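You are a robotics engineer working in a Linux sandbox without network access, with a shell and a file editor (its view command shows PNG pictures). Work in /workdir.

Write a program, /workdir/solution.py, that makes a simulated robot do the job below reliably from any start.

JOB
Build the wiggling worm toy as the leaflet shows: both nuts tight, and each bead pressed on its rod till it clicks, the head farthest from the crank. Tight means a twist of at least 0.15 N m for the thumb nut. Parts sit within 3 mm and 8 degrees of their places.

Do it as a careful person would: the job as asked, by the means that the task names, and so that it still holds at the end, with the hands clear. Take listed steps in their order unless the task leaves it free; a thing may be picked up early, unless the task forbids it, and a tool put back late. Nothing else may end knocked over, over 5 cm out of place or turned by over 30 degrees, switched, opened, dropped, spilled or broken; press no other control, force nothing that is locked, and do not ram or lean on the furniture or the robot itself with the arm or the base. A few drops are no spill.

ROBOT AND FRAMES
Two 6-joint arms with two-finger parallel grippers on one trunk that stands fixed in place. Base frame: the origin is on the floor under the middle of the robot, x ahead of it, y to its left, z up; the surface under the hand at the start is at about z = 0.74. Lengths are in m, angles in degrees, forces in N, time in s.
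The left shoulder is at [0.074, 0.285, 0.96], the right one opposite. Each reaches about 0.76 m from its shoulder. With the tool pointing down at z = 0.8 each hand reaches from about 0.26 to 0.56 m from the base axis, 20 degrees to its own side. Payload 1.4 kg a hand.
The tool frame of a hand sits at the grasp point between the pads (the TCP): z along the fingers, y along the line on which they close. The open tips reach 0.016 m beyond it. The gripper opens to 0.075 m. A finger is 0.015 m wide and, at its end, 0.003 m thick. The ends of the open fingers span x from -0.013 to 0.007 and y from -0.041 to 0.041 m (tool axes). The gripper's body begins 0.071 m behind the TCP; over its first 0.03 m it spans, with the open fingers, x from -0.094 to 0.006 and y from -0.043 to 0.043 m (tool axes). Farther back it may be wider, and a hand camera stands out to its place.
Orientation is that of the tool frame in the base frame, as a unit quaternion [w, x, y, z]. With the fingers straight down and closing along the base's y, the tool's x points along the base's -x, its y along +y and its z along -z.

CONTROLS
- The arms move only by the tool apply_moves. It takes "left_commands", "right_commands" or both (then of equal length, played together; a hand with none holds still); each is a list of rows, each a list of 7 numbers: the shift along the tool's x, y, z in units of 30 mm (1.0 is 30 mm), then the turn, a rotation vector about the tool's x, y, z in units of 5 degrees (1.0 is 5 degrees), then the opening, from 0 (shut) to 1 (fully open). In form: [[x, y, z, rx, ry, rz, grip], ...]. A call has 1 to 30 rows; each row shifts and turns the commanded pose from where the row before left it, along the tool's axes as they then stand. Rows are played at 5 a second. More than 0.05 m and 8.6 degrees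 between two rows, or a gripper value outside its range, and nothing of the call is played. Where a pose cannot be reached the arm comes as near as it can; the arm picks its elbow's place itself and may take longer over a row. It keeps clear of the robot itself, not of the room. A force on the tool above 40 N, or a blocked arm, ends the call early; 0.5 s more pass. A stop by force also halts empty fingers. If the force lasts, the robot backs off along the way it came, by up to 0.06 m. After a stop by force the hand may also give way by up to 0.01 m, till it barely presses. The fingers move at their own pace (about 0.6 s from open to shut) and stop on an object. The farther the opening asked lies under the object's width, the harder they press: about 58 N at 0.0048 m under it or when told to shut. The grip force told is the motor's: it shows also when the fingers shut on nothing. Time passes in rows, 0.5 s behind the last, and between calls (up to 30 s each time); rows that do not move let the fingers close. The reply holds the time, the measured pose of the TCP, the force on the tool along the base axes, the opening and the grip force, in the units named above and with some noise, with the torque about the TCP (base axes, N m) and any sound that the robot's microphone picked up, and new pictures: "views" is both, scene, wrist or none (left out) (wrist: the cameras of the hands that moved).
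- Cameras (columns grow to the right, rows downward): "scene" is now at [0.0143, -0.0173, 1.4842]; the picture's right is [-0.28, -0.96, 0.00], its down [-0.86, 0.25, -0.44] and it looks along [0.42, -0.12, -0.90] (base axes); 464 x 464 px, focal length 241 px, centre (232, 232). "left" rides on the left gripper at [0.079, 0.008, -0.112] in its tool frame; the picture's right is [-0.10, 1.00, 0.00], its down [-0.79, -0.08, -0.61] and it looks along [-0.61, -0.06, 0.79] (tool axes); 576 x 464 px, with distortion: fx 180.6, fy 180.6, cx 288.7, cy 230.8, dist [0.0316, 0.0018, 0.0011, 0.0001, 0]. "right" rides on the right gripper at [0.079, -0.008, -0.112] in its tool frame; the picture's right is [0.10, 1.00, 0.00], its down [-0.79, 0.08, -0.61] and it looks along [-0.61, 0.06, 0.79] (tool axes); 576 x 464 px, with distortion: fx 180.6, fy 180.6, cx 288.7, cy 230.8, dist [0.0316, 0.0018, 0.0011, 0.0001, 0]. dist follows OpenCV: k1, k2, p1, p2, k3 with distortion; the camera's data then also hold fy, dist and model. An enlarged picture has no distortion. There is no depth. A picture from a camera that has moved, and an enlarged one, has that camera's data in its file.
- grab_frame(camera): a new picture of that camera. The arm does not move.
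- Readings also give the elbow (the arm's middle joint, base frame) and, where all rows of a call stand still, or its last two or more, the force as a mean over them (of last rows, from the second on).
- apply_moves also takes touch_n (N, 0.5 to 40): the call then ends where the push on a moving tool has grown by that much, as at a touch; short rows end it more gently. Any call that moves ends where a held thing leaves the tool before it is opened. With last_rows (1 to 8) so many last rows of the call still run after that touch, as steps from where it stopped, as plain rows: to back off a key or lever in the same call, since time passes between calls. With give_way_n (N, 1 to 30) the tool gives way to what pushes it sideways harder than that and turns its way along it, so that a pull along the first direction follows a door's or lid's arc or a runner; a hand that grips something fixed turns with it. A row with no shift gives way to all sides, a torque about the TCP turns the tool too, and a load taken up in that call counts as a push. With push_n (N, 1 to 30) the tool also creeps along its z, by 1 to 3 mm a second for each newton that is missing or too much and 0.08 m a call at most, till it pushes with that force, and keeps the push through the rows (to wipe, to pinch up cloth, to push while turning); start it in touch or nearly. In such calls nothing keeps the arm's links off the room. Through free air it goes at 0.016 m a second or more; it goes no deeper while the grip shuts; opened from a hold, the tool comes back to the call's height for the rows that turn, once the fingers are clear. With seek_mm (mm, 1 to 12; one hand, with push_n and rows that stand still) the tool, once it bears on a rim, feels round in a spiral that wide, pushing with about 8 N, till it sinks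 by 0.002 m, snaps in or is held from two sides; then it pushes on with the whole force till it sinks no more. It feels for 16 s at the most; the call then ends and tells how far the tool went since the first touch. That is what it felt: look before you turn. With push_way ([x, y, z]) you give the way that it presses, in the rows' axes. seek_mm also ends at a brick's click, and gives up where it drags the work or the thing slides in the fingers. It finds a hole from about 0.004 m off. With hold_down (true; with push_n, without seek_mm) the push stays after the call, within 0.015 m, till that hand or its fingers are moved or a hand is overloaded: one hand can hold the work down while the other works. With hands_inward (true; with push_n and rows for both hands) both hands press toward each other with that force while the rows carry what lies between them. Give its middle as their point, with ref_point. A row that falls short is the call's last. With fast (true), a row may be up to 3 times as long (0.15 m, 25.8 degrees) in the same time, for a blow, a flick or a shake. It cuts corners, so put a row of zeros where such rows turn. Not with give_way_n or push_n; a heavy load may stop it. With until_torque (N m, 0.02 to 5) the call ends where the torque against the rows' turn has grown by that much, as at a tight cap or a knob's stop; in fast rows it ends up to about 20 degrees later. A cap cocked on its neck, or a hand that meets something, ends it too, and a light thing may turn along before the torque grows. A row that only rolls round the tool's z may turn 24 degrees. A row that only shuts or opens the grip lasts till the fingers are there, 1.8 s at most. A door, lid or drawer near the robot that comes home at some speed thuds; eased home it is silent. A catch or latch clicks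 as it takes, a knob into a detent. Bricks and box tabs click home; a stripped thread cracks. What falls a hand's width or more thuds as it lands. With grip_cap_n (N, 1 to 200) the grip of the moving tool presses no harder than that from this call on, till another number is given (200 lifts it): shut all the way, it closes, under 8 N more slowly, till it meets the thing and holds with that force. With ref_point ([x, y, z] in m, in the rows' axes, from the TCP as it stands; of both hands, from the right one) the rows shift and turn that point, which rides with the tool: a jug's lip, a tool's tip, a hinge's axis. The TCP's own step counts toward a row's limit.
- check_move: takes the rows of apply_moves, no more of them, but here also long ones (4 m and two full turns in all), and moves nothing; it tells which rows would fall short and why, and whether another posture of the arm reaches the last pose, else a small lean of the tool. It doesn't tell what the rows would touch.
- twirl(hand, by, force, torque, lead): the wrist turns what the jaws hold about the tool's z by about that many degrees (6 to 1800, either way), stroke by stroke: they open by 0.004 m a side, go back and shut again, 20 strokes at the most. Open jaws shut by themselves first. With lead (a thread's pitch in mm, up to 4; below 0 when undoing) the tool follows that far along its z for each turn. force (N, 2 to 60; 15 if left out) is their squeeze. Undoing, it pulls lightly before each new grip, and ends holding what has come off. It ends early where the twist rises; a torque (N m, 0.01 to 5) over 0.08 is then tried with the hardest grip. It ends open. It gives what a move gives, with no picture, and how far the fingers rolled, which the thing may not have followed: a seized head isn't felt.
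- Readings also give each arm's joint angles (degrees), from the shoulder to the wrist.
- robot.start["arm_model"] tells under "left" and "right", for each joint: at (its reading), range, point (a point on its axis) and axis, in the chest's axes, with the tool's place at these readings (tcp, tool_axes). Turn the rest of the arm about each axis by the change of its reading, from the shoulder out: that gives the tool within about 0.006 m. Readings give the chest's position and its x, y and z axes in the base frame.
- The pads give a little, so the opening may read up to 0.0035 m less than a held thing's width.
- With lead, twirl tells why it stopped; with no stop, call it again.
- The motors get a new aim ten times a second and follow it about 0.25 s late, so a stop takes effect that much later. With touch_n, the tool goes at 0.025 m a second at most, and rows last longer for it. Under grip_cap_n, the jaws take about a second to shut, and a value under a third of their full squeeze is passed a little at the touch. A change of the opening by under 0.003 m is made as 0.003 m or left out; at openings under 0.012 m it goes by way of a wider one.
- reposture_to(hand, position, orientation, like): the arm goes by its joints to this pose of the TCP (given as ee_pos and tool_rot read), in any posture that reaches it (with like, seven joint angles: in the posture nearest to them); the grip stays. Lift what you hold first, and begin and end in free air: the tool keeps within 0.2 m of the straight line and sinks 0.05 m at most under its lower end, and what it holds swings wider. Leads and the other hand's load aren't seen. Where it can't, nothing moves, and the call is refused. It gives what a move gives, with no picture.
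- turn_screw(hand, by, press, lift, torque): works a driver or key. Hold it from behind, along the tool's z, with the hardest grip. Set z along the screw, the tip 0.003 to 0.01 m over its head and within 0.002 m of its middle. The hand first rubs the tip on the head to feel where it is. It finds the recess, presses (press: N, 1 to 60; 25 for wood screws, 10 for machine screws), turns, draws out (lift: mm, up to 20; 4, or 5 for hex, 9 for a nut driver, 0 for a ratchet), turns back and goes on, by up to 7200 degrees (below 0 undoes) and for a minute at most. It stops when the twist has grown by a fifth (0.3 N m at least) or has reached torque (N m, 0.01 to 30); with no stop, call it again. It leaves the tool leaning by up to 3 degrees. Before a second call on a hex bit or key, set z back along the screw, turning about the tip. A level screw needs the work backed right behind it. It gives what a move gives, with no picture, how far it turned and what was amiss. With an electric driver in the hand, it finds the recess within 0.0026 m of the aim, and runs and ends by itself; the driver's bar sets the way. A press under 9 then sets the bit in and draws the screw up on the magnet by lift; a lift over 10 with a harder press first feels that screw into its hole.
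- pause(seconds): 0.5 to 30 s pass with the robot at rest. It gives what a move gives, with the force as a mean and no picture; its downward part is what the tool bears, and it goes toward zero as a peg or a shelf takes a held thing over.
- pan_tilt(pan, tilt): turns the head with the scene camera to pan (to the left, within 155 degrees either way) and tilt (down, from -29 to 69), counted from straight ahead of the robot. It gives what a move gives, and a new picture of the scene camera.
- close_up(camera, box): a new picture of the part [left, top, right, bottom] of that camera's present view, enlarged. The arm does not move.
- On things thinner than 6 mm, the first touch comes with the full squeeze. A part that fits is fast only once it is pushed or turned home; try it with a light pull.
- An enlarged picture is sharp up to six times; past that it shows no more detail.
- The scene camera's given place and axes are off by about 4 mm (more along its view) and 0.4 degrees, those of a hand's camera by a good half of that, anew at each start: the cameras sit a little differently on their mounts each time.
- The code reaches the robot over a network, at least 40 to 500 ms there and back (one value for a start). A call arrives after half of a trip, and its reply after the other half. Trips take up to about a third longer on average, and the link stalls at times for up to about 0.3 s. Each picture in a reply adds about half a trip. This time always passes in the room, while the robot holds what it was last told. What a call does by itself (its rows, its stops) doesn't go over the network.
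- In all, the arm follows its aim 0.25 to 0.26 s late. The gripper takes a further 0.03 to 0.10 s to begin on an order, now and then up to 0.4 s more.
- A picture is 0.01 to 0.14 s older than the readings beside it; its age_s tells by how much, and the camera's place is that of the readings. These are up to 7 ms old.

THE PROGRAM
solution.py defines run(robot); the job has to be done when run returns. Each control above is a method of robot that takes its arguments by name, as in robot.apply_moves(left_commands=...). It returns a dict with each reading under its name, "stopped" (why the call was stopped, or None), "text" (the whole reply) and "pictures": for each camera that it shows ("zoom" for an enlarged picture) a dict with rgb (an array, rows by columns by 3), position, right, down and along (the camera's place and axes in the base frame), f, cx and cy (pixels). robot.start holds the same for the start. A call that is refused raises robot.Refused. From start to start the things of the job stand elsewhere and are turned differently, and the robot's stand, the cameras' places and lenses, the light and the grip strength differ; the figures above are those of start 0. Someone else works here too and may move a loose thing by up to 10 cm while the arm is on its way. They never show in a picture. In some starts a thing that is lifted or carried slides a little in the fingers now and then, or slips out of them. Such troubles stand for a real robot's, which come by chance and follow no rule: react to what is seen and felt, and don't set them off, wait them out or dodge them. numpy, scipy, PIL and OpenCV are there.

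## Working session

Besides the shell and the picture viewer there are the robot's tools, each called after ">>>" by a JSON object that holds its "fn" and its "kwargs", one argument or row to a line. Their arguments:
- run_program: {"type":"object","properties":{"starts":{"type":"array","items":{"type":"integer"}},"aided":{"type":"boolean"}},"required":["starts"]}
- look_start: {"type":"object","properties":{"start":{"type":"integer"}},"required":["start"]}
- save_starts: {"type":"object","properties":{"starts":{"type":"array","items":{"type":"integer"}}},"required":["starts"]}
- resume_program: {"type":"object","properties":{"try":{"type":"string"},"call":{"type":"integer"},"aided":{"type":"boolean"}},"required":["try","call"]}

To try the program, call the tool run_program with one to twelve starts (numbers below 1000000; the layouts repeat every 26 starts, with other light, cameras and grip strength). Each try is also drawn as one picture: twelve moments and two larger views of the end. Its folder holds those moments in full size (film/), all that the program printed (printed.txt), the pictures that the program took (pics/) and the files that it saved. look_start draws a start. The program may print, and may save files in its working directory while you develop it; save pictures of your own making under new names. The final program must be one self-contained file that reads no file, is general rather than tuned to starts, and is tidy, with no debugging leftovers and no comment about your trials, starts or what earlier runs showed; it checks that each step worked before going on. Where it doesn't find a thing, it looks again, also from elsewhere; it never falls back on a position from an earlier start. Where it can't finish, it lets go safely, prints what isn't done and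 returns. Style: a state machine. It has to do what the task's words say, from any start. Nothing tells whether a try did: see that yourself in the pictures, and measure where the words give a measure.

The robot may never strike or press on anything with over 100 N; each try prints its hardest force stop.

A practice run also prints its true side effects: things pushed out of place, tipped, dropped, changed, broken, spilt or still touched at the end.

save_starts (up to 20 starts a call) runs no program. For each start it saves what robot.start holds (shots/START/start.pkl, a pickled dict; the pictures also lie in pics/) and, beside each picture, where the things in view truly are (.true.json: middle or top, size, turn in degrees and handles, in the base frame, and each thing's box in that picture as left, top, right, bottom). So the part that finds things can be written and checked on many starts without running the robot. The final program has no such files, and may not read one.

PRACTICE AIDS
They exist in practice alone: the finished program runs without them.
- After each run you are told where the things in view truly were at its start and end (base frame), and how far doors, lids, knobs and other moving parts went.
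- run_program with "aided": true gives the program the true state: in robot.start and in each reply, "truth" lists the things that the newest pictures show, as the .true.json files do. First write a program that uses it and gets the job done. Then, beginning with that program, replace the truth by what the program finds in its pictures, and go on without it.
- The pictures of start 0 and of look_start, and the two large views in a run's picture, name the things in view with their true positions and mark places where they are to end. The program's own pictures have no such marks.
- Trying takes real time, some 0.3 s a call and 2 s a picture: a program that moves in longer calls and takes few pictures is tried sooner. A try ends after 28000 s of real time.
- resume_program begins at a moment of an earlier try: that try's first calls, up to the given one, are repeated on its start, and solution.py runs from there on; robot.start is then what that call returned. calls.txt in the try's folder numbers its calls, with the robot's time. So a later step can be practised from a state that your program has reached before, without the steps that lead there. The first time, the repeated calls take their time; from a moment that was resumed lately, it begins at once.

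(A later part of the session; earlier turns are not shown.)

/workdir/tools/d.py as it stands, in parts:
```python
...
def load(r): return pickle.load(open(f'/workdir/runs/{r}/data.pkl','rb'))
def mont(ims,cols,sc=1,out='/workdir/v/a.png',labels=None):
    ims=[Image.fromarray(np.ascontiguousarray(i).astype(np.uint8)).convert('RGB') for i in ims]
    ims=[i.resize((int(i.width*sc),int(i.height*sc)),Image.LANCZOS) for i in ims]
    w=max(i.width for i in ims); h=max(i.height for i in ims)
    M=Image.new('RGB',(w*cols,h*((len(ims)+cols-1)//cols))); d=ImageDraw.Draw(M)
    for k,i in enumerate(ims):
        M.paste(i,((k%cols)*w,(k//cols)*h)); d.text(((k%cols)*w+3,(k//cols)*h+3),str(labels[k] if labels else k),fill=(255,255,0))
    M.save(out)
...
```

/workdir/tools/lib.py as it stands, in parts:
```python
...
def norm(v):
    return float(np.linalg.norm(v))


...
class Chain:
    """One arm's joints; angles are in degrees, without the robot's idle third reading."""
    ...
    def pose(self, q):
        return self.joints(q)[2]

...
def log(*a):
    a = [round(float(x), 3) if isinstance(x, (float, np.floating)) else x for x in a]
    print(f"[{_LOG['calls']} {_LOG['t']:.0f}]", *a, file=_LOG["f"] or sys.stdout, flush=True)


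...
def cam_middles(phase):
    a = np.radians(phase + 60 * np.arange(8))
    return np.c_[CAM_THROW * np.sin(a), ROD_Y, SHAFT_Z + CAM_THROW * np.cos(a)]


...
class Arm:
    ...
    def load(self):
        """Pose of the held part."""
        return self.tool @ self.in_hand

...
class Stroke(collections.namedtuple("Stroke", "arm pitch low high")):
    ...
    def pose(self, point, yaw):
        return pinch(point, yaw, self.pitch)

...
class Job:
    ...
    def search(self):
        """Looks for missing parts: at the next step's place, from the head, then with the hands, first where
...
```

```bash
cd /workdir && for r in 128 131 132 134 136 138 142 143 146 147 151 155; do f=runs/037_start$r/log.txt; [ -f $f ] && { echo == $r; grep -E " inspect " $f | sed 's/  */ /g; s/\[ /[/g; s/ \]/]/g; s/ toy .*//; s/inspect//' | cut -c1-130; }; done; cat tools/sw.py
```

```text
== 131
[1386 1823]  [] phase -0.561 face 180 sway [5.02 3.43 1.89 2.75 3.65 4.14 1.54 3.91]
[1444 1912]  [] phase -0.455 face 3.585 sway [0.49 3.9 3.49 2.84 3.65 4.07 1.64 4.14]
[1546 2045]  [] phase -0.494 face 3.661 sway [1.01 0.83 3. 2.26 2.82 3.91 2.02 1.67]
[1591 2103]  [] phase -0.484 face 3.564 sway [1.47 1.2 0.94 2.01 2.34 2.89 2.23 2.1]
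[1625 2149]  [] phase -0.454 face 3.272 sway [1.84 1.37 0.78 1.98 1.11 1.09 2.32 2.22]
== 132
[1311 2045]  [] phase 0.69 face -95.657 sway [3.47 3.17 2.84 3.28 3.04 4.13 0.49 3.52]
[1359 2122]  [] phase 1.159 face 2.679 sway [3.46 3.14 2.77 3.27 3.06 4.08 0.74 3.47]
[1463 2263]  [] phase 1.577 face 2.178 sway [0.9 3.07 2.12 2.54 2.61 1.9 1.42 1.01]
[1513 2337]  [] phase 2.152 face 2.113 sway [1.04 2.87 2.24 2.52 1.49 2.23 1.64 1.26]
[1545 2388]  [] phase 2.192 face 2.009 sway [1.08 1.67 2.27 1.4 1.42 2.29 1.75 1.64]
== 134
[1348 1707]  [] phase 0.272 face 56.798 sway [3.85 3.29 2.17 3.86 3.49 4.14 3.36 2.75]
[1374 1746]  [] phase 0.834 face 0.626 sway [2.06 3.13 2.03 3.73 3.53 4.2 3.35 3.07]
[1462 1845]  [] phase -3.05 face 0.49 sway [2.4 2.46 2.17 3.66 3.05 1.4 2.21 3.21]
[1539 1934]  [] phase -2.859 face 0.582 sway [1.74 2.12 2.63 1.38 2.39 2.48 2.9 2.1]
[1602 2007]  [] phase -2.939 face -0.405 sway [2.17 2.58 0.41 1.35 1.85 1.86 2.61 3.]
[1649 2066]  [] phase -2.203 face -0.356 sway [2.47 1.51 0.22 1.26 3.66 3.58 1.38 1.63]
[1697 2125]  [] phase -3.054 face -0.892 sway [1.84 1.55 0.43 1.21 1.06 0.43 1.54 1.91]
== 136
[1397 1700]  [] phase -5.07 face 180 sway [3.55 3.65 2.73 3.03 3.97 4.48 4.47 4.01]
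[1455 1772]  [] phase -4.432 face -0.343 sway [2.42 3.31 2.72 3.05 4.24 4.4 4.51 3.9]
[1580 1907]  [] phase -4.286 face -0.591 sway [3.11 2.97 2.17 1.75 0.93 4.55 1.64 2.85]
[1640 1976]  [] phase -4.462 face -0.573 sway [3.33 2.7 1.59 1.82 3.85 4.16 1.75 0.6]
[1707 2051]  [] phase -4.279 face -0.948 sway [2.15 2.86 2.15 1.94 3.04 2.49 2.08 0.83]
[1753 2106]  [] phase -4.247 face -0.675 sway [2.33 3.1 2.2 2.07 3.65 2.17 2.28 1.31]
[1787 2148]  [('nut', 0)] phase -4.206 face -0.663 sway [2.19 2.27 2.2 2.07 2.3 2.7 2.44 1.82]
[1824 2192]  [('nut', 0)] phase -3.948 face -0.805 sway [2.18 2.74 2.13 2.11 2.54 2.98 2.61 2.15]
== 138
[1283 1750]  [('grey', 1)] phase 2.545 face 114.014 sway [4.06 4.8 3.36 3.34 2.63 3.17 5.57]
[1310 1796]  [('grey', 1)] phase 2.545 face 1.582 sway [3.22 4.82 3.34 3.36 2.69 3.18 5.58]
[1406 1913]  [('grey', 1)] phase 2.545 face 1.012 sway [0.97 0.91 1.17 1.69 1.16 1.99 1.49]
== 142
[1209 1583]  [('grey', 1)] phase -3.462 face -39.278 sway [3.43 4.66 3.22 3.46 4.64 3.31 4.83]
[1237 1624]  [('grey', 1)] phase -3.468 face 1.647 sway [3.21 4.8 3.25 3.48 4.69 3.27 4.93]
[1354 1764]  [('grey', 1)] phase -3.448 face 0.694 sway [2.19 0.62 1.47 2.53 2.91 3.48 1.21]
[1397 1816]  [('grey', 1)] phase -3.566 face 0.969 sway [2.38 0.67 1.53 0.36 0.84 2.45 1.33]
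== 143
[1323 1813]  [] phase 4.892 face -48.15 sway [4.3 3.17 2.67 1.46 4.71 5.47 1.13 2.69]
[1351 1855]  [] phase 5.333 face 2.679 sway [3.07 4.45 2.73 1.47 4.79 5.47 1.17 2.7]
[1447 1976]  [] phase 5.232 face 6.303 sway [1.51 1.13 2.84 1.42 2.31 1.42 2.48 1.51]
[1464 2004]  [] phase 5.518 face 1.986 sway [0.68 0.98 2.81 1.44 2.36 1.36 2.5 1.51]
[1511 2066]  [] phase 5.237 face 2.029 sway [0.93 0.91 1.24 1.51 1.47 1.17 2.03 1.53]
== 146
[1205 1809]  [] phase 2.141 face -39.068 sway [4.87 4.56 5.19 0.43 3.11 2.95 0.63 5.76]
[1222 1840]  [] phase 2.141 face 0.38 sway [3.85 4.92 5.26 0.42 3.05 2.91 0.67 5.74]
[1308 1956]  [] phase 2.141 face -0.228 sway [0.64 2.85 1.9 0.49 1.47 2.24 0.55 3.18]
[1343 2010]  [] phase 2.141 face 0.297 sway [0.81 2.2 2.22 0.51 1.67 2.4 0.39 1.11]
== 147
[1377 1871]  [] phase -3.266 face 40.801 sway [4.7 1.8 3.91 3. 3.02 3. 4.39 5.21]
[1424 1935]  [] phase -3.804 face 0.06 sway [2.55 2.07 3.86 3.15 2.99 3.05 4.54 5.52]
[1532 2061]  [] phase -3.764 face 4.989 sway [3.3 3.09 1.63 2.45 2.99 3.27 2.73 0.62]
[1568 2112]  [] phase -3.875 face 0.469 sway [3.29 3.22 1.77 2.4 3.01 3.24 2.87 0.62]
[1661 2221]  [] phase -3.019 face -1.013 sway [2.08 1.12 3.16 2.1 3.14 2.52 3.06 0.76]
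[1721 2293]  [] phase -3.417 face -0.647 sway [2.38 0.98 2.22 2.16 2.62 3.23 3.47 1.12]
[1786 2371]  [] phase -4.076 face -0.635 sway [2.77 0.98 2.35 2.25 1.83 1.4 3.09 1.25]
[1835 2434]  [] phase -4.082 face -1.161 sway [3. 0.83 1.47 2.22 2.46 1.22 3.1 1.47]
[1886 2501]  [] phase -3.478 face -1.39 sway [2.46 0.74 1.34 2.23 1.89 2.43 1.72 1.52]
== 151
[1299 1531]  [] phase -3.44 face 180 sway [5.13 0.91 3.71 3.9 3.76 5.35 4.27 4.11]
[1398 1652]  [] phase -2.509 face 1.486 sway [2.3 3.49 3.91 3.75 3.62 5.39 4.08 4.2]
[1511 1776]  [] phase -2.86 face 1.258 sway [3. 3.44 1.95 1.02 2.28 1.13 3.07 2.72]
[1569 1848]  [] phase -2.963 face -0.141 sway [3.4 2.5 2.09 0.96 2.42 1.13 3.1 2.49]
[1643 1926]  [] phase -2.841 face -0.306 sway [2.27 0.34 2.47 1.01 2.32 2.4 3.06 2.05]
[1689 1978]  [] phase -2.873 face 0.062 sway [2.41 0.5 1.59 1.1 2.47 3.37 2.09 2.23]
[1740 2037]  [] phase -3.117 face -0.27 sway [1.8 0.86 1.68 1.06 2.04 4.1 2.4 2.52]
[1787 2089]  [] phase -3.151 face -0.062 sway [2.14 1.46 1.62 1.09 2.28 3.97 2.06 1.83]
== 155
[1406 1919]  [] phase -2.784 face 180 sway [4.09 4.12 4.51 3.64 4.37 5.35 4.18 4.18]
[1492 2034]  [] phase -2.76 face -1.643 sway [3.46 4.85 3.65 2.65 4.33 5.47 4.19 4.16]
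[1615 2173]  [] phase -3.122 face -1.86 sway [3.44 3.65 1.63 0.98 2.68 1.14 3.31 1.71]
[1679 2249]  [] phase -3.066 face -1.581 sway [1.51 1.07 1.65 0.96 2.54 1.44 3.66 2.48]
[1727 2308]  [] phase -3.261 face -1.508 sway [1.76 1.18 1.77 0.98 3.15 1.54 3.34 1.64]
[1761 2352]  [] phase -3.237 face -1.636 sway [1.98 1.17 1.83 0.93 0.34 1.54 2.1 1.38]
import sys
from v import *
lib.log=lambda *a:None
run,lo,hi=sys.argv[1],int(sys.argv[2]),int(sys.argv[3])
B=bench_at(run,lo)
beads=sorted((p for p in B.parts if p.kind in BEADS),key=lambda p:p.place)
for f in sorted(glob.glob(f'/workdir/runs/{run}/dbg/*toy.pkl')):
    n=int(os.path.basename(f).split('_')[0])
    if not lo<=n<=hi: continue
    V,e=views(run,os.path.basename(f)[:-4])
    B.move_toy(e['pose']@Pose(None,-(BAR_TOP-BAR_HALF[2])*EZ))
    row=[]
    for b in beads:
        up=B.home('rod',b.place)[0].p+(ROD_HALF-BEAD_SEAT)*EZ
        fit=max((B.fit(V,b.kind,Pose(None,up+d),WIDE,mm(3,3,0)) for d in (0*EX,.003*EX)),key=lambda f:f.share)
        s=(fit.pose.p-up)*1e3
        row.append(f"{s[0]:4.1f},{s[1]:4.1f}" if fit.share>.45 else "    -    ")
    print(n,' | '.join(row))
```

```bash
cd /workdir && cat > tools/sv.py <<'E'
import re,sys,glob
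for d in sorted(glob.glob('/workdir/runs/'+sys.argv[1])):
    print('==',d[-7:]); row={}; st=None; done=set()
    for l in open(d+'/log.txt'):
        m=re.match(r'\[\d+ \d+\] ([A-Z]+) ',l)
        if m: st=m[1]
        m=re.search(r' straighten (\d) (.)',l)
        if m: done.add((int(m[1]),m[2]))
        m=re.search(r' sway (\d) \[ *(\S+) +(\S+?) *\]',l)
        if m and st=='INSPECT': row[int(m[1])]=(float(m[2]),float(m[3]))
        m=re.search(r' inspect .*phase (\S+)',l)
        if m:
            D=dict(done)
            print(' '.join(f"{D.get(i,' ')}{row[i][0]:4.1f},{row[i][1]:4.1f}" if i in row else ' '*10 for i in range(8)),m[1][:4]); row={}; done=set()
E
python3 tools/sv.py '037_start1[345]*'
```

```text
== tart130
== tart131
  3.5, 3.6  -2.0,-2.8  -1.8,-0.6   2.8,-0.1   2.6, 2.5   4.0, 1.2  -1.4,-0.5  -3.2, 2.3 -0.5
  0.4,-0.3  -2.3,-3.1  -1.5,-3.2   2.8, 0.1   2.7, 2.5   4.0, 0.5  -1.6,-0.4  -3.4, 2.3 -0.4
  1.0, 0.1 l-0.0,-0.8 l-2.5, 1.6 l 1.7, 1.5 l 2.8,-0.1 l 3.7, 1.2  -2.0,-0.2 r-1.5,-0.8 -0.4
  1.5, 0.1  -0.3, 1.2 r-0.9,-0.1   1.9, 0.6 r 2.2, 0.8 r 2.2, 1.9  -2.2,-0.6  -1.8,-1.1 -0.4
  1.8, 0.1  -0.3, 1.4  -0.8, 0.1   1.9, 0.4 r 0.8,-0.7 r 1.0, 0.5  -2.3,-0.5  -2.0,-1.0 -0.4
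== tart132
  3.4, 0.8  -3.2, 0.2  -2.2, 1.8   3.3, 0.3   3.0,-0.1   3.1, 2.7  -0.5, 0.2  -3.4,-1.1 0.69
  3.5, 0.1  -3.1, 0.1  -2.1, 1.7   3.3, 0.3   3.0,-0.1   3.1, 2.7  -0.7, 0.2  -3.3,-1.1 1.15
r-0.7, 0.6 r-3.1,-0.3 r-1.9,-0.9 r 2.4, 0.8 r 2.6, 0.4 r 1.6,-1.0  -1.4, 0.0 r-0.8, 0.5 1.57
 -0.8, 0.6 r-2.7,-1.0  -2.0,-0.9 r 2.4, 0.6 r 1.5,-0.0   1.7,-1.4  -1.6,-0.0  -1.1, 0.5 2.15
 -0.8, 0.7 r-1.6,-0.5  -2.1,-0.9 r 1.4,-0.1   1.4,-0.2   1.7,-1.5  -1.8, 0.0  -1.6, 0.5 2.19
== tart134
  3.8, 0.2  -2.9, 1.5   0.3,-2.1   3.8, 0.5   3.5, 0.0  -2.8, 3.0   3.3, 0.3  -0.1, 2.8 0.27
  1.5,-1.4  -2.9, 1.3   0.3,-2.0   3.7, 0.6   3.5, 0.2  -2.9, 3.0   3.3, 0.5  -0.0, 3.1 0.83
  2.2, 0.9 l-2.4, 0.5   0.1,-2.1 l 3.6, 0.5 l 2.9, 0.9 l 1.2,-0.7 l 2.2, 0.3 l-3.2, 0.3 -3.0
l 1.5, 0.9 l-2.0, 0.7   0.0,-2.6 l-1.4,-0.2 l-1.8,-1.6   0.5,-2.4   2.9, 0.1 l-2.1, 0.3 -2.8
  2.0, 0.9  -2.4, 0.8 l-0.2, 0.2  -1.3, 0.5 l 0.2,-1.8 l-0.5,-1.8 l 2.5, 0.6  -3.0,-0.1 -2.9
  2.3, 0.8 l-1.0, 1.1  -0.1,-0.0  -1.2, 0.4  -3.0,-2.1  -2.7,-2.4 l 1.3, 0.6 l-1.6,-0.3 -2.2
l 1.7, 0.6  -1.1, 1.0  -0.0,-0.3  -1.2, 0.3 l 1.0,-0.3 l-0.0, 0.3   1.5, 0.4  -1.8,-0.5 -3.0
== tart136
  3.5, 0.6  -3.5, 1.0  -2.2, 1.6   3.0, 0.1  -3.1,-2.4   4.4, 0.6   4.5,-0.0  -3.1,-2.5 -5.0
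 -2.4,-0.2  -3.2,-0.5  -2.3, 1.4   3.0, 0.1  -3.2,-2.7   4.4, 0.5   4.5,-0.1  -2.9,-2.6 -4.4
l 3.1, 0.3 l-2.6, 1.4 l-1.0, 1.9 l 1.7,-0.2 l-0.8, 0.4 l 4.3, 1.6 r 1.6,-0.3 r 1.4, 2.5 -4.2
r 3.3, 0.5 r-0.8,-2.5  -1.3, 0.8   1.8,-0.1  -3.3, 1.9 r 4.1,-0.2   1.7,-0.2 r-0.2, 0.4 -4.4
r-2.1,-0.4 r 2.1,-1.9  -2.1,-0.3   1.9,-0.2 r 3.0, 0.1 r 2.5, 0.2   2.1,-0.3  -0.2, 0.7 -4.2
 -2.3,-0.4 r-3.1, 0.2  -2.1,-0.4   2.0,-0.2 r 3.4,-1.3 r 2.0,-0.6   2.3,-0.3  -0.3, 1.2 -4.2
 -2.2,-0.3 r-2.2,-0.4  -2.2,-0.2   2.1,-0.1 r 2.0, 1.1   2.3,-1.4   2.4,-0.2  -0.3, 1.8 -4.2
 -2.2,-0.3  -2.7,-0.5  -2.1,-0.2   2.1,-0.1   2.2, 1.2 r 2.8, 1.0 r 2.6, 0.4  -0.2, 2.1 -3.9
== tart138
  4.0, 0.7              3.9,-2.7   3.1,-1.4   3.3, 0.2   2.6, 0.2   1.3,-2.9   4.4,-3.5 2.54
  2.3,-2.3              4.0,-2.8   3.1,-1.3   3.4, 0.1   2.7, 0.1   1.2,-2.9   4.4,-3.4 2.54
l 0.5, 0.9            l-0.8,-0.3 l-0.5, 1.0 l 1.6,-0.6 l 0.8,-0.8 l-2.0, 0.1 l-1.2, 0.8 2.54
== tart142
  3.4, 0.7              3.8, 2.6   3.2, 0.0   3.4, 0.2   3.6, 3.0   3.2, 0.7   3.8,-3.0 -3.4
  2.8, 1.6              3.9, 2.8   3.2, 0.1   3.5, 0.2   3.6, 3.0   3.2, 0.7   3.8,-3.1 -3.4
l 2.1, 0.5            l-0.0,-0.5 l 1.5,-0.2 l 2.5, 0.3 l 0.9, 2.8 l 3.5, 0.0 r-1.0,-0.6 -3.4
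  2.3, 0.5             -0.1,-0.6   1.5,-0.1 r-0.2,-0.0 r 0.8,-0.1 r 2.5, 0.2  -0.8,-1.0 -3.5
== tart143
  1.7, 4.0  -3.1, 0.4  -2.6, 0.2   1.2, 0.8  -2.8, 3.7   4.1, 3.6   1.1, 0.4  -2.6, 0.6 4.89
 -2.6, 1.6  -3.1,-3.1  -2.7, 0.3   1.2, 0.8  -2.9, 3.8   4.0, 3.7   1.1, 0.5  -2.5, 0.9 5.33
l 1.5, 0.1 l-1.0, 0.2 l-2.6, 1.1   1.4, 0.4 l 2.0, 1.0 l 1.3, 0.4  -2.4, 0.6 l-1.4,-0.4 5.23
  0.6, 0.3  -0.8, 0.2  -2.6, 1.0   1.4, 0.4   2.1, 1.0   1.2, 0.4  -2.4, 0.6  -1.3,-0.5 5.51
  0.9, 0.2  -0.8, 0.1 l-0.8,-0.8   1.4, 0.4 l 1.4, 0.3   1.0, 0.3 l-1.9, 0.7  -1.2,-0.8 5.23
== tart146
  4.4, 2.2   3.9, 2.4   3.9, 3.5  -0.3,-0.3   3.1, 0.5   2.8, 0.8   0.2, 0.6   4.3,-3.8 2.14
  1.8, 3.4   3.9, 3.0   3.9, 3.6  -0.3,-0.3   3.0, 0.4   2.8, 0.8   0.1, 0.7   4.3,-3.8 2.14
l 0.1, 0.6 l 0.7, 2.8 l 0.3, 1.9  -0.4,-0.2 l 0.2,-1.4 l-0.1,-2.2  -0.3, 0.4 l-2.9, 1.3 2.14
 -0.5, 0.6 l-2.1,-0.7   0.8, 2.0  -0.5,-0.1  -0.7,-1.5  -0.1,-2.4  -0.3, 0.2 l-1.1,-0.1 2.14
== tart147
  3.6,-3.1  -1.8, 0.2   3.9, 0.4   3.0, 0.3   3.0, 0.2  -0.0, 3.0   4.2, 1.1   3.9, 3.4 -3.2
  2.5, 0.3  -2.0, 0.1   3.8, 0.4   3.1, 0.3   3.0, 0.3  -0.2, 3.0   4.3, 1.4   4.0, 3.8 -3.8
r 3.3, 0.5  -3.1,-0.1 r-0.1,-1.6 r 2.4, 0.5 r 2.9, 0.8 r 3.1, 1.1 r 2.7, 0.2 r-0.4,-0.4 -3.7
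  3.2, 0.8  -3.2, 0.0  -0.2,-1.7   2.4, 0.4   2.9, 0.8   3.1, 0.9   2.9, 0.1  -0.3,-0.4 -3.8
r 2.0, 0.6 r 0.1, 1.1   1.7,-2.6 r 2.1,-0.4 r 3.0, 1.1 r 2.1,-1.4 r 3.0, 0.8  -0.0,-0.7 -3.0
  2.3, 0.5   0.2, 0.9 r-1.7,-1.4   2.1, 0.4 r 2.6, 0.1 r 3.2,-0.1 r 3.4, 0.8  -0.1,-1.1 -3.4
l 2.7, 0.5   0.0, 0.9  -1.8,-1.5   2.2, 0.4 l 0.2,-1.8 l 1.3, 0.1 l 3.0, 0.5  -0.1,-1.2 -4.0
l 3.0, 0.1   0.0, 0.7 l-1.4, 0.3   2.2, 0.3  -1.1,-2.2   0.8,-0.8 l 3.0, 0.6  -0.2,-1.4 -4.0
l 2.5, 0.2   0.1, 0.7  -1.3, 0.3   2.2, 0.3 l 1.9, 0.0   0.7,-2.3 l 1.2,-1.2  -0.1,-1.5 -3.4
== tart151
  4.0,-3.2  -0.1,-0.9   3.7,-0.5   3.5, 1.7   2.9, 2.3   4.0, 3.5   3.5,-2.5   3.0,-2.9 -3.4
  2.3,-0.1  -0.1,-3.5   3.8,-0.8   3.5, 1.5   2.9, 2.2   4.0, 3.5   3.4,-2.2   3.1,-2.9 -2.5
  3.0, 0.1 l-0.2,-3.4 l-1.9,-0.1 l-0.8, 0.6 l 2.3,-0.1 l 0.8, 0.7 l 3.1,-0.3 r-1.5,-2.3 -2.8
l 3.4, 0.2 l-1.6, 1.9  -2.0,-0.4  -0.7, 0.6   2.4, 0.0   0.8, 0.7 l 3.1,-0.3 r-2.4,-0.5 -2.9
r 2.2, 0.6 r-0.2,-0.0  -2.4,-0.4  -0.8, 0.7 r 2.3, 0.4   0.7,-2.3 r 3.1, 0.2 r-2.0, 0.5 -2.8
  2.3, 0.6  -0.0,-0.4 r-1.6, 0.0  -0.8, 0.8   2.4, 0.5 r 3.4,-0.2 r 2.1,-0.3  -2.2, 0.5 -2.8
l 1.7, 0.6   0.2,-0.8  -1.5,-0.6  -0.7, 0.8 l 1.3,-1.6 l 4.0,-0.8   2.3, 0.5  -2.4, 0.6 -3.1
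  2.0, 0.8   0.1,-1.4  -1.4,-0.7  -0.7, 0.8   1.6,-1.6 r 3.9, 0.5 r 2.0, 0.1 r-1.4,-1.2 -3.1
== tart155
  4.0, 0.6   4.1, 0.6   3.3, 3.1   2.7, 2.4   3.0, 3.1   3.9, 3.7   4.1,-0.6   3.1,-2.8 -2.7
  3.4, 0.6   3.8,-3.1   3.5,-0.9   2.6, 0.6   3.2, 2.9   3.9, 3.8   4.2, 0.4   3.2,-2.6 -2.7
l 3.4, 0.6 l-0.9, 3.5 l-1.6, 0.0 l-1.0,-0.0 l 2.6, 0.2 l 1.0,-0.4 l 3.3,-0.1 l-1.5, 0.8 -3.1
r 1.5,-0.0 r-0.1,-1.0  -1.6,-0.3  -0.9,-0.1 r 2.5, 0.1   0.9,-1.1 r 3.6, 0.5  -1.6, 1.9 -3.0
  1.8,-0.0  -0.1,-1.1  -1.6,-0.7  -1.0,-0.2 r 3.1, 0.5   0.8,-1.3 r 3.3, 0.4 r-0.8, 1.4 -3.2
  2.0, 0.1  -0.1,-1.1  -1.6,-0.8  -0.9,-0.0 r-0.2, 0.0   0.8,-1.3 r 2.1, 0.5  -0.7, 1.2 -3.2
```

```bash
cd /workdir/tools && cat > s2.py <<'E'
import re
from v import *
rows=[]
num=lambda s:np.array(list(map(float,s.split())))
for d in sorted(glob.glob('/workdir/runs/'+sys.argv[1])):
    st=None; pend={}; cur=None; phase=0
    for l in open(d+'/log.txt'):
        m=re.match(r'\[\d+ \d+\] ([A-Z]+) ',l)
        if m: st=m[1]
        m=re.search(r' straighten (\d) (\w+) \[(.*?)\]',l)
        if m:
            T=Chain(m[2]).pose(num(m[3])); cur=pend[int(m[1])]=dict(run=d[-3:],i=int(m[1]),side=m[2][0],y=T.R[:,1],led=[],phase=phase)
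        m=re.search(r' led \[(.*?)\] \[(.*?)\] (\S+)',l)
        if m: cur['led'].append((num(m[1]),num(m[2]),float(m[3])))
        m=re.search(r' sway (\d) \[(.*?)\]',l)
        if m and st=='STRAIGHTEN': cur['b']=num(m[2])
        if m and st=='INSPECT' and int(m[1]) in pend:
            r=pend.pop(int(m[1])); r['a']=num(m[2]); rows.append(r)
        m=re.search(r' inspect .*phase (\S+)',l)
        if m: phase=float(m[1])
pickle.dump(rows,open('/tmp/str.pkl','wb'))
print(len(rows),'no grip',sum(not r['led'] for r in rows))
R=[r for r in rows if r['led']]
for name,f in (('closing |x|',lambda r:int(abs(r['y'][0])*3)),('bead',lambda r:r['i']),('side',lambda r:r['side']),('width',lambda r:round(r['led'][0][2]*2)/2),('lean',lambda r:int(abs(r['y'][2])*10))):
    print(name,{k:(len(v),round(float(np.mean(v)),1),round(float(np.mean(np.array(v)>2.7)),2)) for k in sorted(set(map(f,R))) for v in [[norm(r['a']) for r in R if f(r)==k]]})
for grp in ((0,6),(3,),(1,2,7),(4,5)):
    G=[r for r in R if r['i'] in grp]
    s=np.array([-np.sign(cam_middles(r['phase'])[r['i'],0]) for r in G])
    X=np.array([[1,k*r['b'][0],k*r['led'][0][0][0],k*r['led'][-1][0][0],k*r['led'][-1][1][1]] for r,k in zip(G,s)]); Y=s*np.array([r['a'][0] for r in G])
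    c=np.linalg.lstsq(X,Y,rcond=None)[0]; print(grp,len(G),'mean',X.mean(0),'sd',X.std(0),'coef',c,'Y',Y.mean().round(2),Y.std().round(2),'res',(Y-X@c).std().round(2))
E
python3 s2.py '037_*'
```

```text
170 no grip 5
closing |x| {2: (165, 2.1, 0.28)}
bead {0: (18, 2.1, 0.28), 1: (21, 2.2, 0.38), 2: (16, 1.6, 0.12), 3: (12, 1.8, 0.0), 4: (31, 2.1, 0.23), 5: (25, 2.3, 0.4), 6: (23, 2.6, 0.48), 7: (19, 1.8, 0.21)}
side {'l': (88, 2.0, 0.25), 'r': (77, 2.2, 0.32)}
width {26.0: (1, 1.4, 0.0), 26.5: (27, 2.1, 0.26), 27.0: (38, 2.0, 0.21), 27.5: (96, 2.2, 0.33), 28.0: (3, 1.0, 0.0)}
lean {0: (88, 2.0, 0.24), 1: (72, 2.2, 0.33), 2: (5, 2.5, 0.4)}
(0, 6) 41 mean [ 1.    2.17 -0.07  0.21  0.12] sd [0.   2.06 0.75 0.45 0.2 ] coef [ 1.69  0.11 -1.08 -0.66  1.09] Y 1.99 1.43 res 1.04
(3,) 12 mean [ 1.   -1.06  0.75  0.07  0.12] sd [0.   2.63 0.97 0.44 0.16] coef [ 1.3  -0.01 -1.66 -0.21 -0.8 ] Y -0.04 1.72 res 0.78
(1, 2, 7) 56 mean [1.   0.67 0.33 0.16 0.03] sd [0.   2.84 0.8  0.52 0.2 ] coef [ 1.45 -0.01 -0.55 -0.26  0.73] Y 1.23 1.08 res 0.96
(4, 5) 56 mean [ 1.    2.02 -0.07  0.19  0.16] sd [0.   2.16 0.71 0.42 0.21] coef [ 1.68  0.03 -0.83  0.45 -0.72] Y 1.77 1.32 res 1.12
```

```bash
cd /workdir/tools && cat > s3.py <<'E'
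from v import *
R=[r for r in pickle.load(open('/tmp/str.pkl','rb')) if r['led']]
im=np.full((640,1280,3),255,np.uint8)
for g,grp in enumerate(((0,6),(3,),(1,2,7),(4,5))):
    for ax in (0,1):
        cx,cy=160+320*g,160+320*ax
        for k in range(-4,5): cv2.line(im,(cx-150,cy+k*35),(cx+150,cy+k*35),(0,0,0) if k==0 else (220,220,220),1)
        for k in range(-2,3): cv2.line(im,(cx+k*60,cy-150),(cx+k*60,cy+150),(0,0,0) if k==0 else (220,220,220),1)
        cv2.putText(im,str(grp)+'xy'[ax],(cx-150,cy-140),0,.5,(0,0,0))
        for r in R:
            if r['i'] in grp:
                s=-np.sign(cam_middles(r['phase'])[r['i'],0]) if ax==0 else 1
                x=(ax==0)*1-s*r['led'][0][0][ax]; x2=(ax==0)*1-s*r['led'][-1][0][ax]; y=s*r['a'][ax]
                col=(0,0,255) if s*r['b'][ax]>1.5 else (255,0,0) if s*r['b'][ax]<-1.5 else (0,160,0)
                cv2.line(im,(int(cx+60*x),int(cy-35*y)),(int(cx+60*x2),int(cy-35*y)),(200,200,200),1)
                cv2.circle(im,(int(cx+60*x),int(cy-35*y)),3,col,-1)
cv2.imwrite('/workdir/v/a.png',im)
E
python3 s3.py
```

```text
(no output)
```

View /workdir/v/a.png

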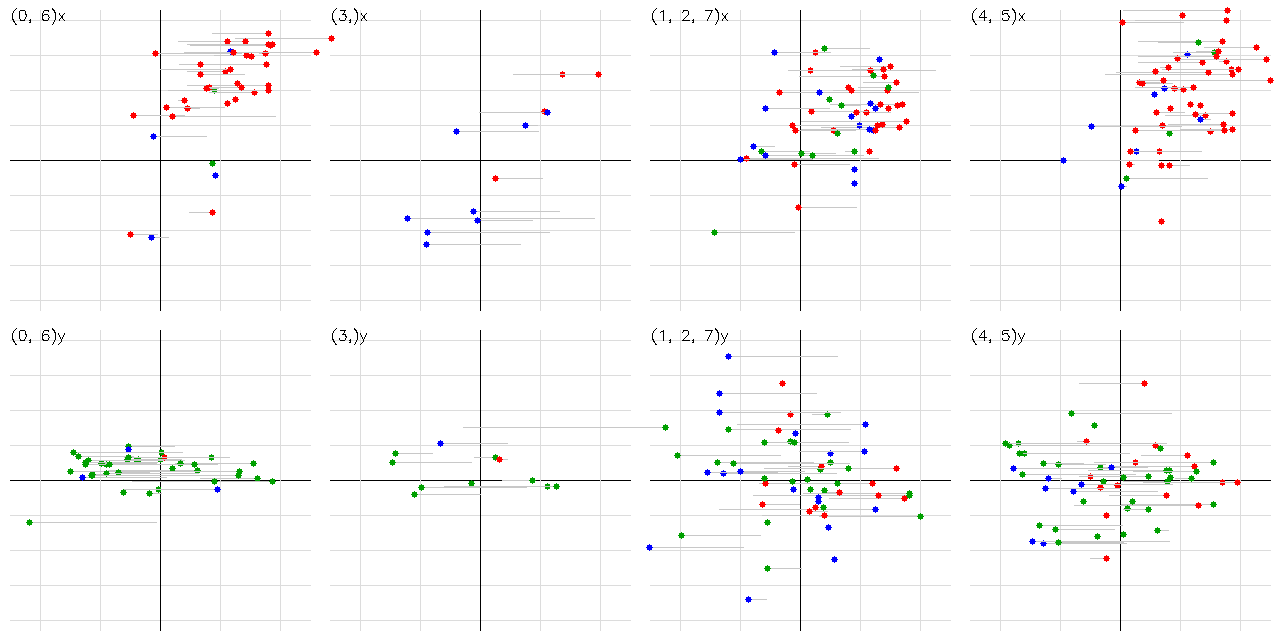

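```bash
cd /workdir && for r in 132 134 136 146 147 151; do echo == $r; grep -vE " look | toy |placed| miss |hover|in hand" runs/037_start$r/log.txt | grep -B5 TROUBLE | grep -vE "CHOOSE|APPROACH|^--" | sed 's/  */ /g; s/\[ /[/g; s/ \]/]/g; s/ sw .*//; s/^\[\([0-9]*\) [0-9]*\]/\1/' | cut -c1-190; done
```

```text
== 132
116 plan left 2.435 at [-203.7 110.75 3.08] [48. 34. 112. 33. 90. 47.] pitch [-2. -1.96] 
121 seen nut [-0.27 0.11 0.28] [-0.73 0.56 3.26] 1.0 126
121 TAKE 
128 TROUBLE Hindered("something is in the fingers' way")
== 134
68 plan left 1.951 at [-204.95 87.36 7.56] [42. 14. 154. -21. 89. -53.] pitch [20.26 -22.44] 
72 seen bar [1.27 -0.04 -2.] [0.78 -1.29 0.29] 0.913 324
72 TAKE 
75 seen bar [-0.67 0. 0.15] [0.02 2.03 -0.05] 0.874 139
77 TROUBLE Hindered("something is in the fingers' way")
== 136
607 plan right 0.628 at [-59.18 255.36 42.5] [48. 62. 50. 32. 90. 6.] pitch [34. -0.13] 
611 seen rod [0.2 -0.1 -0.01] [-0.05 -0.09 0.] 0.907 98
611 TAKE 
616 TROUBLE Hindered("something is in the fingers' way")
== 146
858 hole 0.122
858 TAKE 
864 gripped 26.4 [0.45 0.05 0.11] 52.8
867 INSERT 
868 NO ROUTE right [0.37 -0.16 0.8] [0.4 -0.07 0.94] [5.61 20.]
868 TROUBLE Hindered("the right arm can't get where it has to")
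868 RECOVER 
868 INSERT 
869 NO ROUTE right [0.37 -0.16 0.8] [0.4 -0.07 0.94] [5.61 20.]
869 TROUBLE Hindered("the right arm can't get where it has to")
== 147
494 plan right 0.428 at [-89.47 218.65 42.5] [53. 56. 61. 29. 96. 5.] pitch [34. -0.06] 
498 seen rod [0.55 0.41 0.09] [-0.03 0.01 0.] 0.898 97
498 TAKE 
505 TROUBLE Hindered("something is in the fingers' way")
851 hole 0.082
851 TAKE 
856 gripped 27.0 [0.94 0.14 -0.96] 54.9
859 INSERT 
860 NO ROUTE right [0.48 -0.26 0.8] [0.5 -0.05 0.93] [6.2 20.]
860 TROUBLE Hindered("the right arm can't get where it has to")
860 RECOVER 
860 INSERT 
861 NO ROUTE right [0.48 -0.26 0.8] [0.5 -0.05 0.93] [6.2 20.]
861 TROUBLE Hindered("the right arm can't get where it has to")
== 151
35 TAKE 
38 seen card [0.3 -3.09 0.18] [-0.66 -0.15 -0.24] 0.595 103
40 gripped 2.3 [-0.19 0.93 1.91] 59.1
44 INSERT 
44 RISE 16 -8.446
46 TROUBLE Hindered("the right arm can't get where it has to")
978 seen grey [-1.9 -3.2 0.] [0. 0. 0.] 0.819 118
978 hole 0.049
978 TAKE 
983 TEXT stopped in row 1 (right hand): the force on the tool passed its limit at 40 N (the readings are from after the stop); the commanded pose is now the measured one
983 gripped 24.9 [4.15 -1.36 9.27] 0.1
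984 TROUBLE Slipped('the part has slipped from the fingers')
```

```bash
cd /workdir && tools/l1 037_start151 28 62 " toy |placed" 170; echo; tools/l1 037_start151 960 1010 " look | toy |placed" 170; echo; tools/l1 037_start146 850 900 " look | toy |placed|seen" 150; echo; tools/l1 037_start147 843 890 " look | toy |placed|seen" 150; ls runs/037_start151/ck | sort -n | tr '\n' ' '
```

```text
29 look right [-0.23 0.85 -1.2] [-0.42 0.19 0.04] [1305. 1. 0.08 515. 790.]; 31 look right [-1.42 1.59 -2.06] [-0.26 0.14 0.09] [1403. 1. 0.06 819. 582.]; 31 CHOOSE [('card', 0)]; 31 APPROACH ; 31 plan right 5.796 at [100.14 -0.09 2.93] [13. 72. 36. 59. 65. -76.] pitch [27.7 8.] ; 34 look right [-0.38 0.38 0.11] [0.04 -0.01 0.03] [1163. 1. 0.06 697. 466.]; 35 seen card [0.04 -0.25 0.04] [-0.09 0.56 0.] 0.55 230; 35 TAKE ; 38 look right [0.02 -0.02 -0.02] [0.03 -0.03 0.05] [1227. 1. 0.08 663. 564.]; 38 seen card [0.3 -3.09 0.18] [-0.66 -0.15 -0.24] 0.595 103; 40 gripped 2.3 [-0.19 0.93 1.91] 59.1; 42 look right [0.32 0.19 -1.3] [-0.01 -0.05 0.] [1296. 0.99 0.06 701. 576.]; 44 in hand [-1.62 0.06 -0.5] [-0.77 0.39 0.16] [-0.27 1.44 0.08] 0.861 211 0.862; 44 INSERT ; 44 RISE 16 -8.446; 46 TROUBLE Hindered("the right arm can't get where it has to"); 46 RECOVER ; 46 INSERT ; 48 MAT 0.537 0.3 0.042 [1325. 1. 0.14 673. 652.]; 49 look right [0.47 -1.59 0.81] [0.02 -0.07 -0.27] [1156. 1. 0.06 544. 612.]; 50 in hand [0.65 -0.04 0.35] [0.08 1.68 -0.11] [0.01 -1.73 -3.73] 0.525 148 0.8; 52 look right [-0.51 1.39 0.27] [-0. -0.01 0.18] [892. 1. 0.07 411. 481.]; 54 hover [-0.03 -0.43 23.34] [-0.37 -0.43 23.4]; 55 miss [-0.51 1.19 20.88] [-0.24 1.19 20.21] entry 21.7; 57 look right [0.41 -1.5 0.11] [-0.03 -0. -0.2] [936. 1. 0.06 397. 539.]; 57 miss [0.35 -0.43 19.21] [0.23 -0.43 18.98] entry 21.7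; 58 miss [0.38 1.4 15.7] [0.28 1.4 15.25] entry 21.7; 59 miss [0.95 0.31 1.44] [0.71 0.31 0.9] entry 21.7; 60 miss [0.77 0.86 0.92] [0.44 0.86 0.06] entry 21.7; 60 miss [0.77 0.86 0.92] [0.44 0.86 0.06] entry 21.7; 62 look right [0.24 -0.38 0.16] [-0. -0.02 -0.06] [729. 1. 0.06 302. 427.]; 

960 TEXT stopped in row 5 (right hand): the held thing left the tool; the commanded pose is now the measured one; 963 cams -2.762 0.85 51 [1.32]; 966 seen grey [1.88 0.6 -1.47] [0. 0. 0.] 0.935 173; 966 CHOOSE [('grey', 7)]; 966 EXAMINE ; 970 hole 0.024; 974 hole 0.067; 974 tilt 0.0 unseen 58 height 12.194 ('body bead', array([130.01, 42.27, 0.5]), {'yaw': -90.0, 'tilt': 0}); 974 CHOOSE [('grey', 7)]; 974 APPROACH ; 974 plan right 1.584 at [-43.1 -340.97 12.5] [-14. 38. 104. 23. 91. 1.] pitch [16. 0.] (array([-155. , 60. , 12.5]), 0); 978 seen grey [-1.9 -3.2 0.] [0. 0. 0.] 0.819 118; 978 hole 0.049; 978 TAKE ; 983 TEXT stopped in row 1 (right hand): the force on the tool passed its limit at 40 N (the readings are from after the stop); the commanded pose is now the measur; 983 gripped 24.9 [4.15 -1.36 9.27] 0.1; 984 TROUBLE Slipped('the part has slipped from the fingers'); 984 RECOVER ; 984 slipped at [-54.21 -341.94 26.04]; 990 CHOOSE [('grey', 7)]; 990 SEARCH ; 999 missing []; 999 CHOOSE [('grey', 7)]; 999 EXAMINE ; 1003 hole 0.043; 1006 hole 0.043; 1006 tilt 0.0 unseen 81 height 11.803 ('body bead', array([77.6 , 68.43, 9.5]), {'yaw': -90.0, 'tilt': 0}); 1006 CHOOSE [('grey', 7)]; 1006 APPROACH ; 1006 plan right 0.782 at [10.25 -365.27 3.5] [-16. 42. 103. 8. 91. -1.] pitch [28. -0.] ; 1010 seen grey [-0.27 0. 0.] [0. 0. 0.] 0.854 123; 1010 hole 0.056; 1010 TAKE ; 

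850 cams -14.428 0.418 23 [1.7]; 853 CHOOSE [('grey', 7)]; 853 APPROACH ; 854 plan right 1.379 at [-20.14 -196.04 12.5] [21. 22. 154. -42. 83. -6.] pitch [46. -0.] ; 858 hole 0.122; 858 TAKE ; 864 gripped 26.4 [0.45 0.05 0.11] 52.8; 867 in hand [-0.3 -0.07 0.14] [0.94 0.48 -0.22] 0.578 52 0.622; 867 INSERT ; 868 NO ROUTE right [0.37 -0.16 0.8] [0.4 -0.07 0.94] [5.61 20.]; 868 TROUBLE Hindered("the right arm can't get where it has to"); 868 RECOVER ; 868 INSERT ; 869 NO ROUTE right [0.37 -0.16 0.8] [0.4 -0.07 0.94] [5.61 20.]; 869 TROUBLE Hindered("the right arm can't get where it has to"); 869 RECOVER ; 869 SET_DOWN ; 872 in hand [-0.06 -0.08 0.13] [0.22 0.05 -0.15] 0.562 50 0.562; 875 down [0.39 0.37 -0.77]; 877 CHOOSE [('grey', 7)]; 877 EXAMINE ; 881 hole 0.04; 884 hole 0.006; 884 CHOOSE [('grey', 7)]; 884 APPROACH ; 884 plan right 0.817 at [-21.93 -238.64 12.5] [17. 26. 125. 15. 98. 31.] pitch [16. 0.] ; 888 hole 0.044; 888 TAKE ; 893 gripped 26.8 [-0.41 0.65 -0.17] 52.7; 896 in hand [0.21 0.08 0.52] [0.13 0.1 -0.8] 0.89 81 0.868; 896 INSERT ; 

844 cams -0.611 0.872 41 [1.68]; 847 CHOOSE [('grey', 3)]; 847 APPROACH ; 847 plan right 1.715 at [-22.79 -192.3 12.5] [-3. 34. 123. -11. 59. -39.] pitch [46. -0.] ; 851 hole 0.082; 851 TAKE ; 856 gripped 27.0 [0.94 0.14 -0.96] 54.9; 859 in hand [-0.37 -0.13 -0.08] [0.75 0.61 -0.01] 0.714 65 0.703; 859 INSERT ; 860 NO ROUTE right [0.48 -0.26 0.8] [0.5 -0.05 0.93] [6.2 20.]; 860 TROUBLE Hindered("the right arm can't get where it has to"); 860 RECOVER ; 860 INSERT ; 861 NO ROUTE right [0.48 -0.26 0.8] [0.5 -0.05 0.93] [6.2 20.]; 861 TROUBLE Hindered("the right arm can't get where it has to"); 861 RECOVER ; 861 SET_DOWN ; 864 in hand [-0.36 0.01 0.09] [0.61 0.67 -0.2] 0.637 58 0.648; 867 down [0.64 0.37 -0.15]; 869 CHOOSE [('grey',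 3)]; 869 EXAMINE ; 873 hole -0.0; 876 hole 0.017; 876 CHOOSE [('grey', 3)]; 876 APPROACH ; 876 plan right 0.842 at [-29.88 -238.79 12.5] [1. 34. 116. 4. 92. -1.] pitch [28. -0.] ; 880 hole 0.021; 880 TAKE ; 886 gripped 26.7 [1.27 0.02 0.03] 55.3; 889 in hand [-0.3 -0.06 -0.25] [0.46 -0.05 0.16] 0.764 68 0.753; 889 INSERT ; 
31.pkl 67.pkl 98.pkl 137.pkl 280.pkl 312.pkl 522.pkl 554.pkl 588.pkl 626.pkl 674.pkl 708.pkl 740.pkl 772.pkl 812.pkl 845.pkl 863.pkl 893.pkl 912.pkl 945.pkl 966.pkl 974.pkl 990.pkl 999.pkl 1006.pkl 1040.pkl 1057.pkl 1062.pkl 1096.pkl 1114.pkl 1147.pkl 1165.pkl 1172.pkl 1203.pkl 1223.pkl 1274.pkl 1296.pkl 
```

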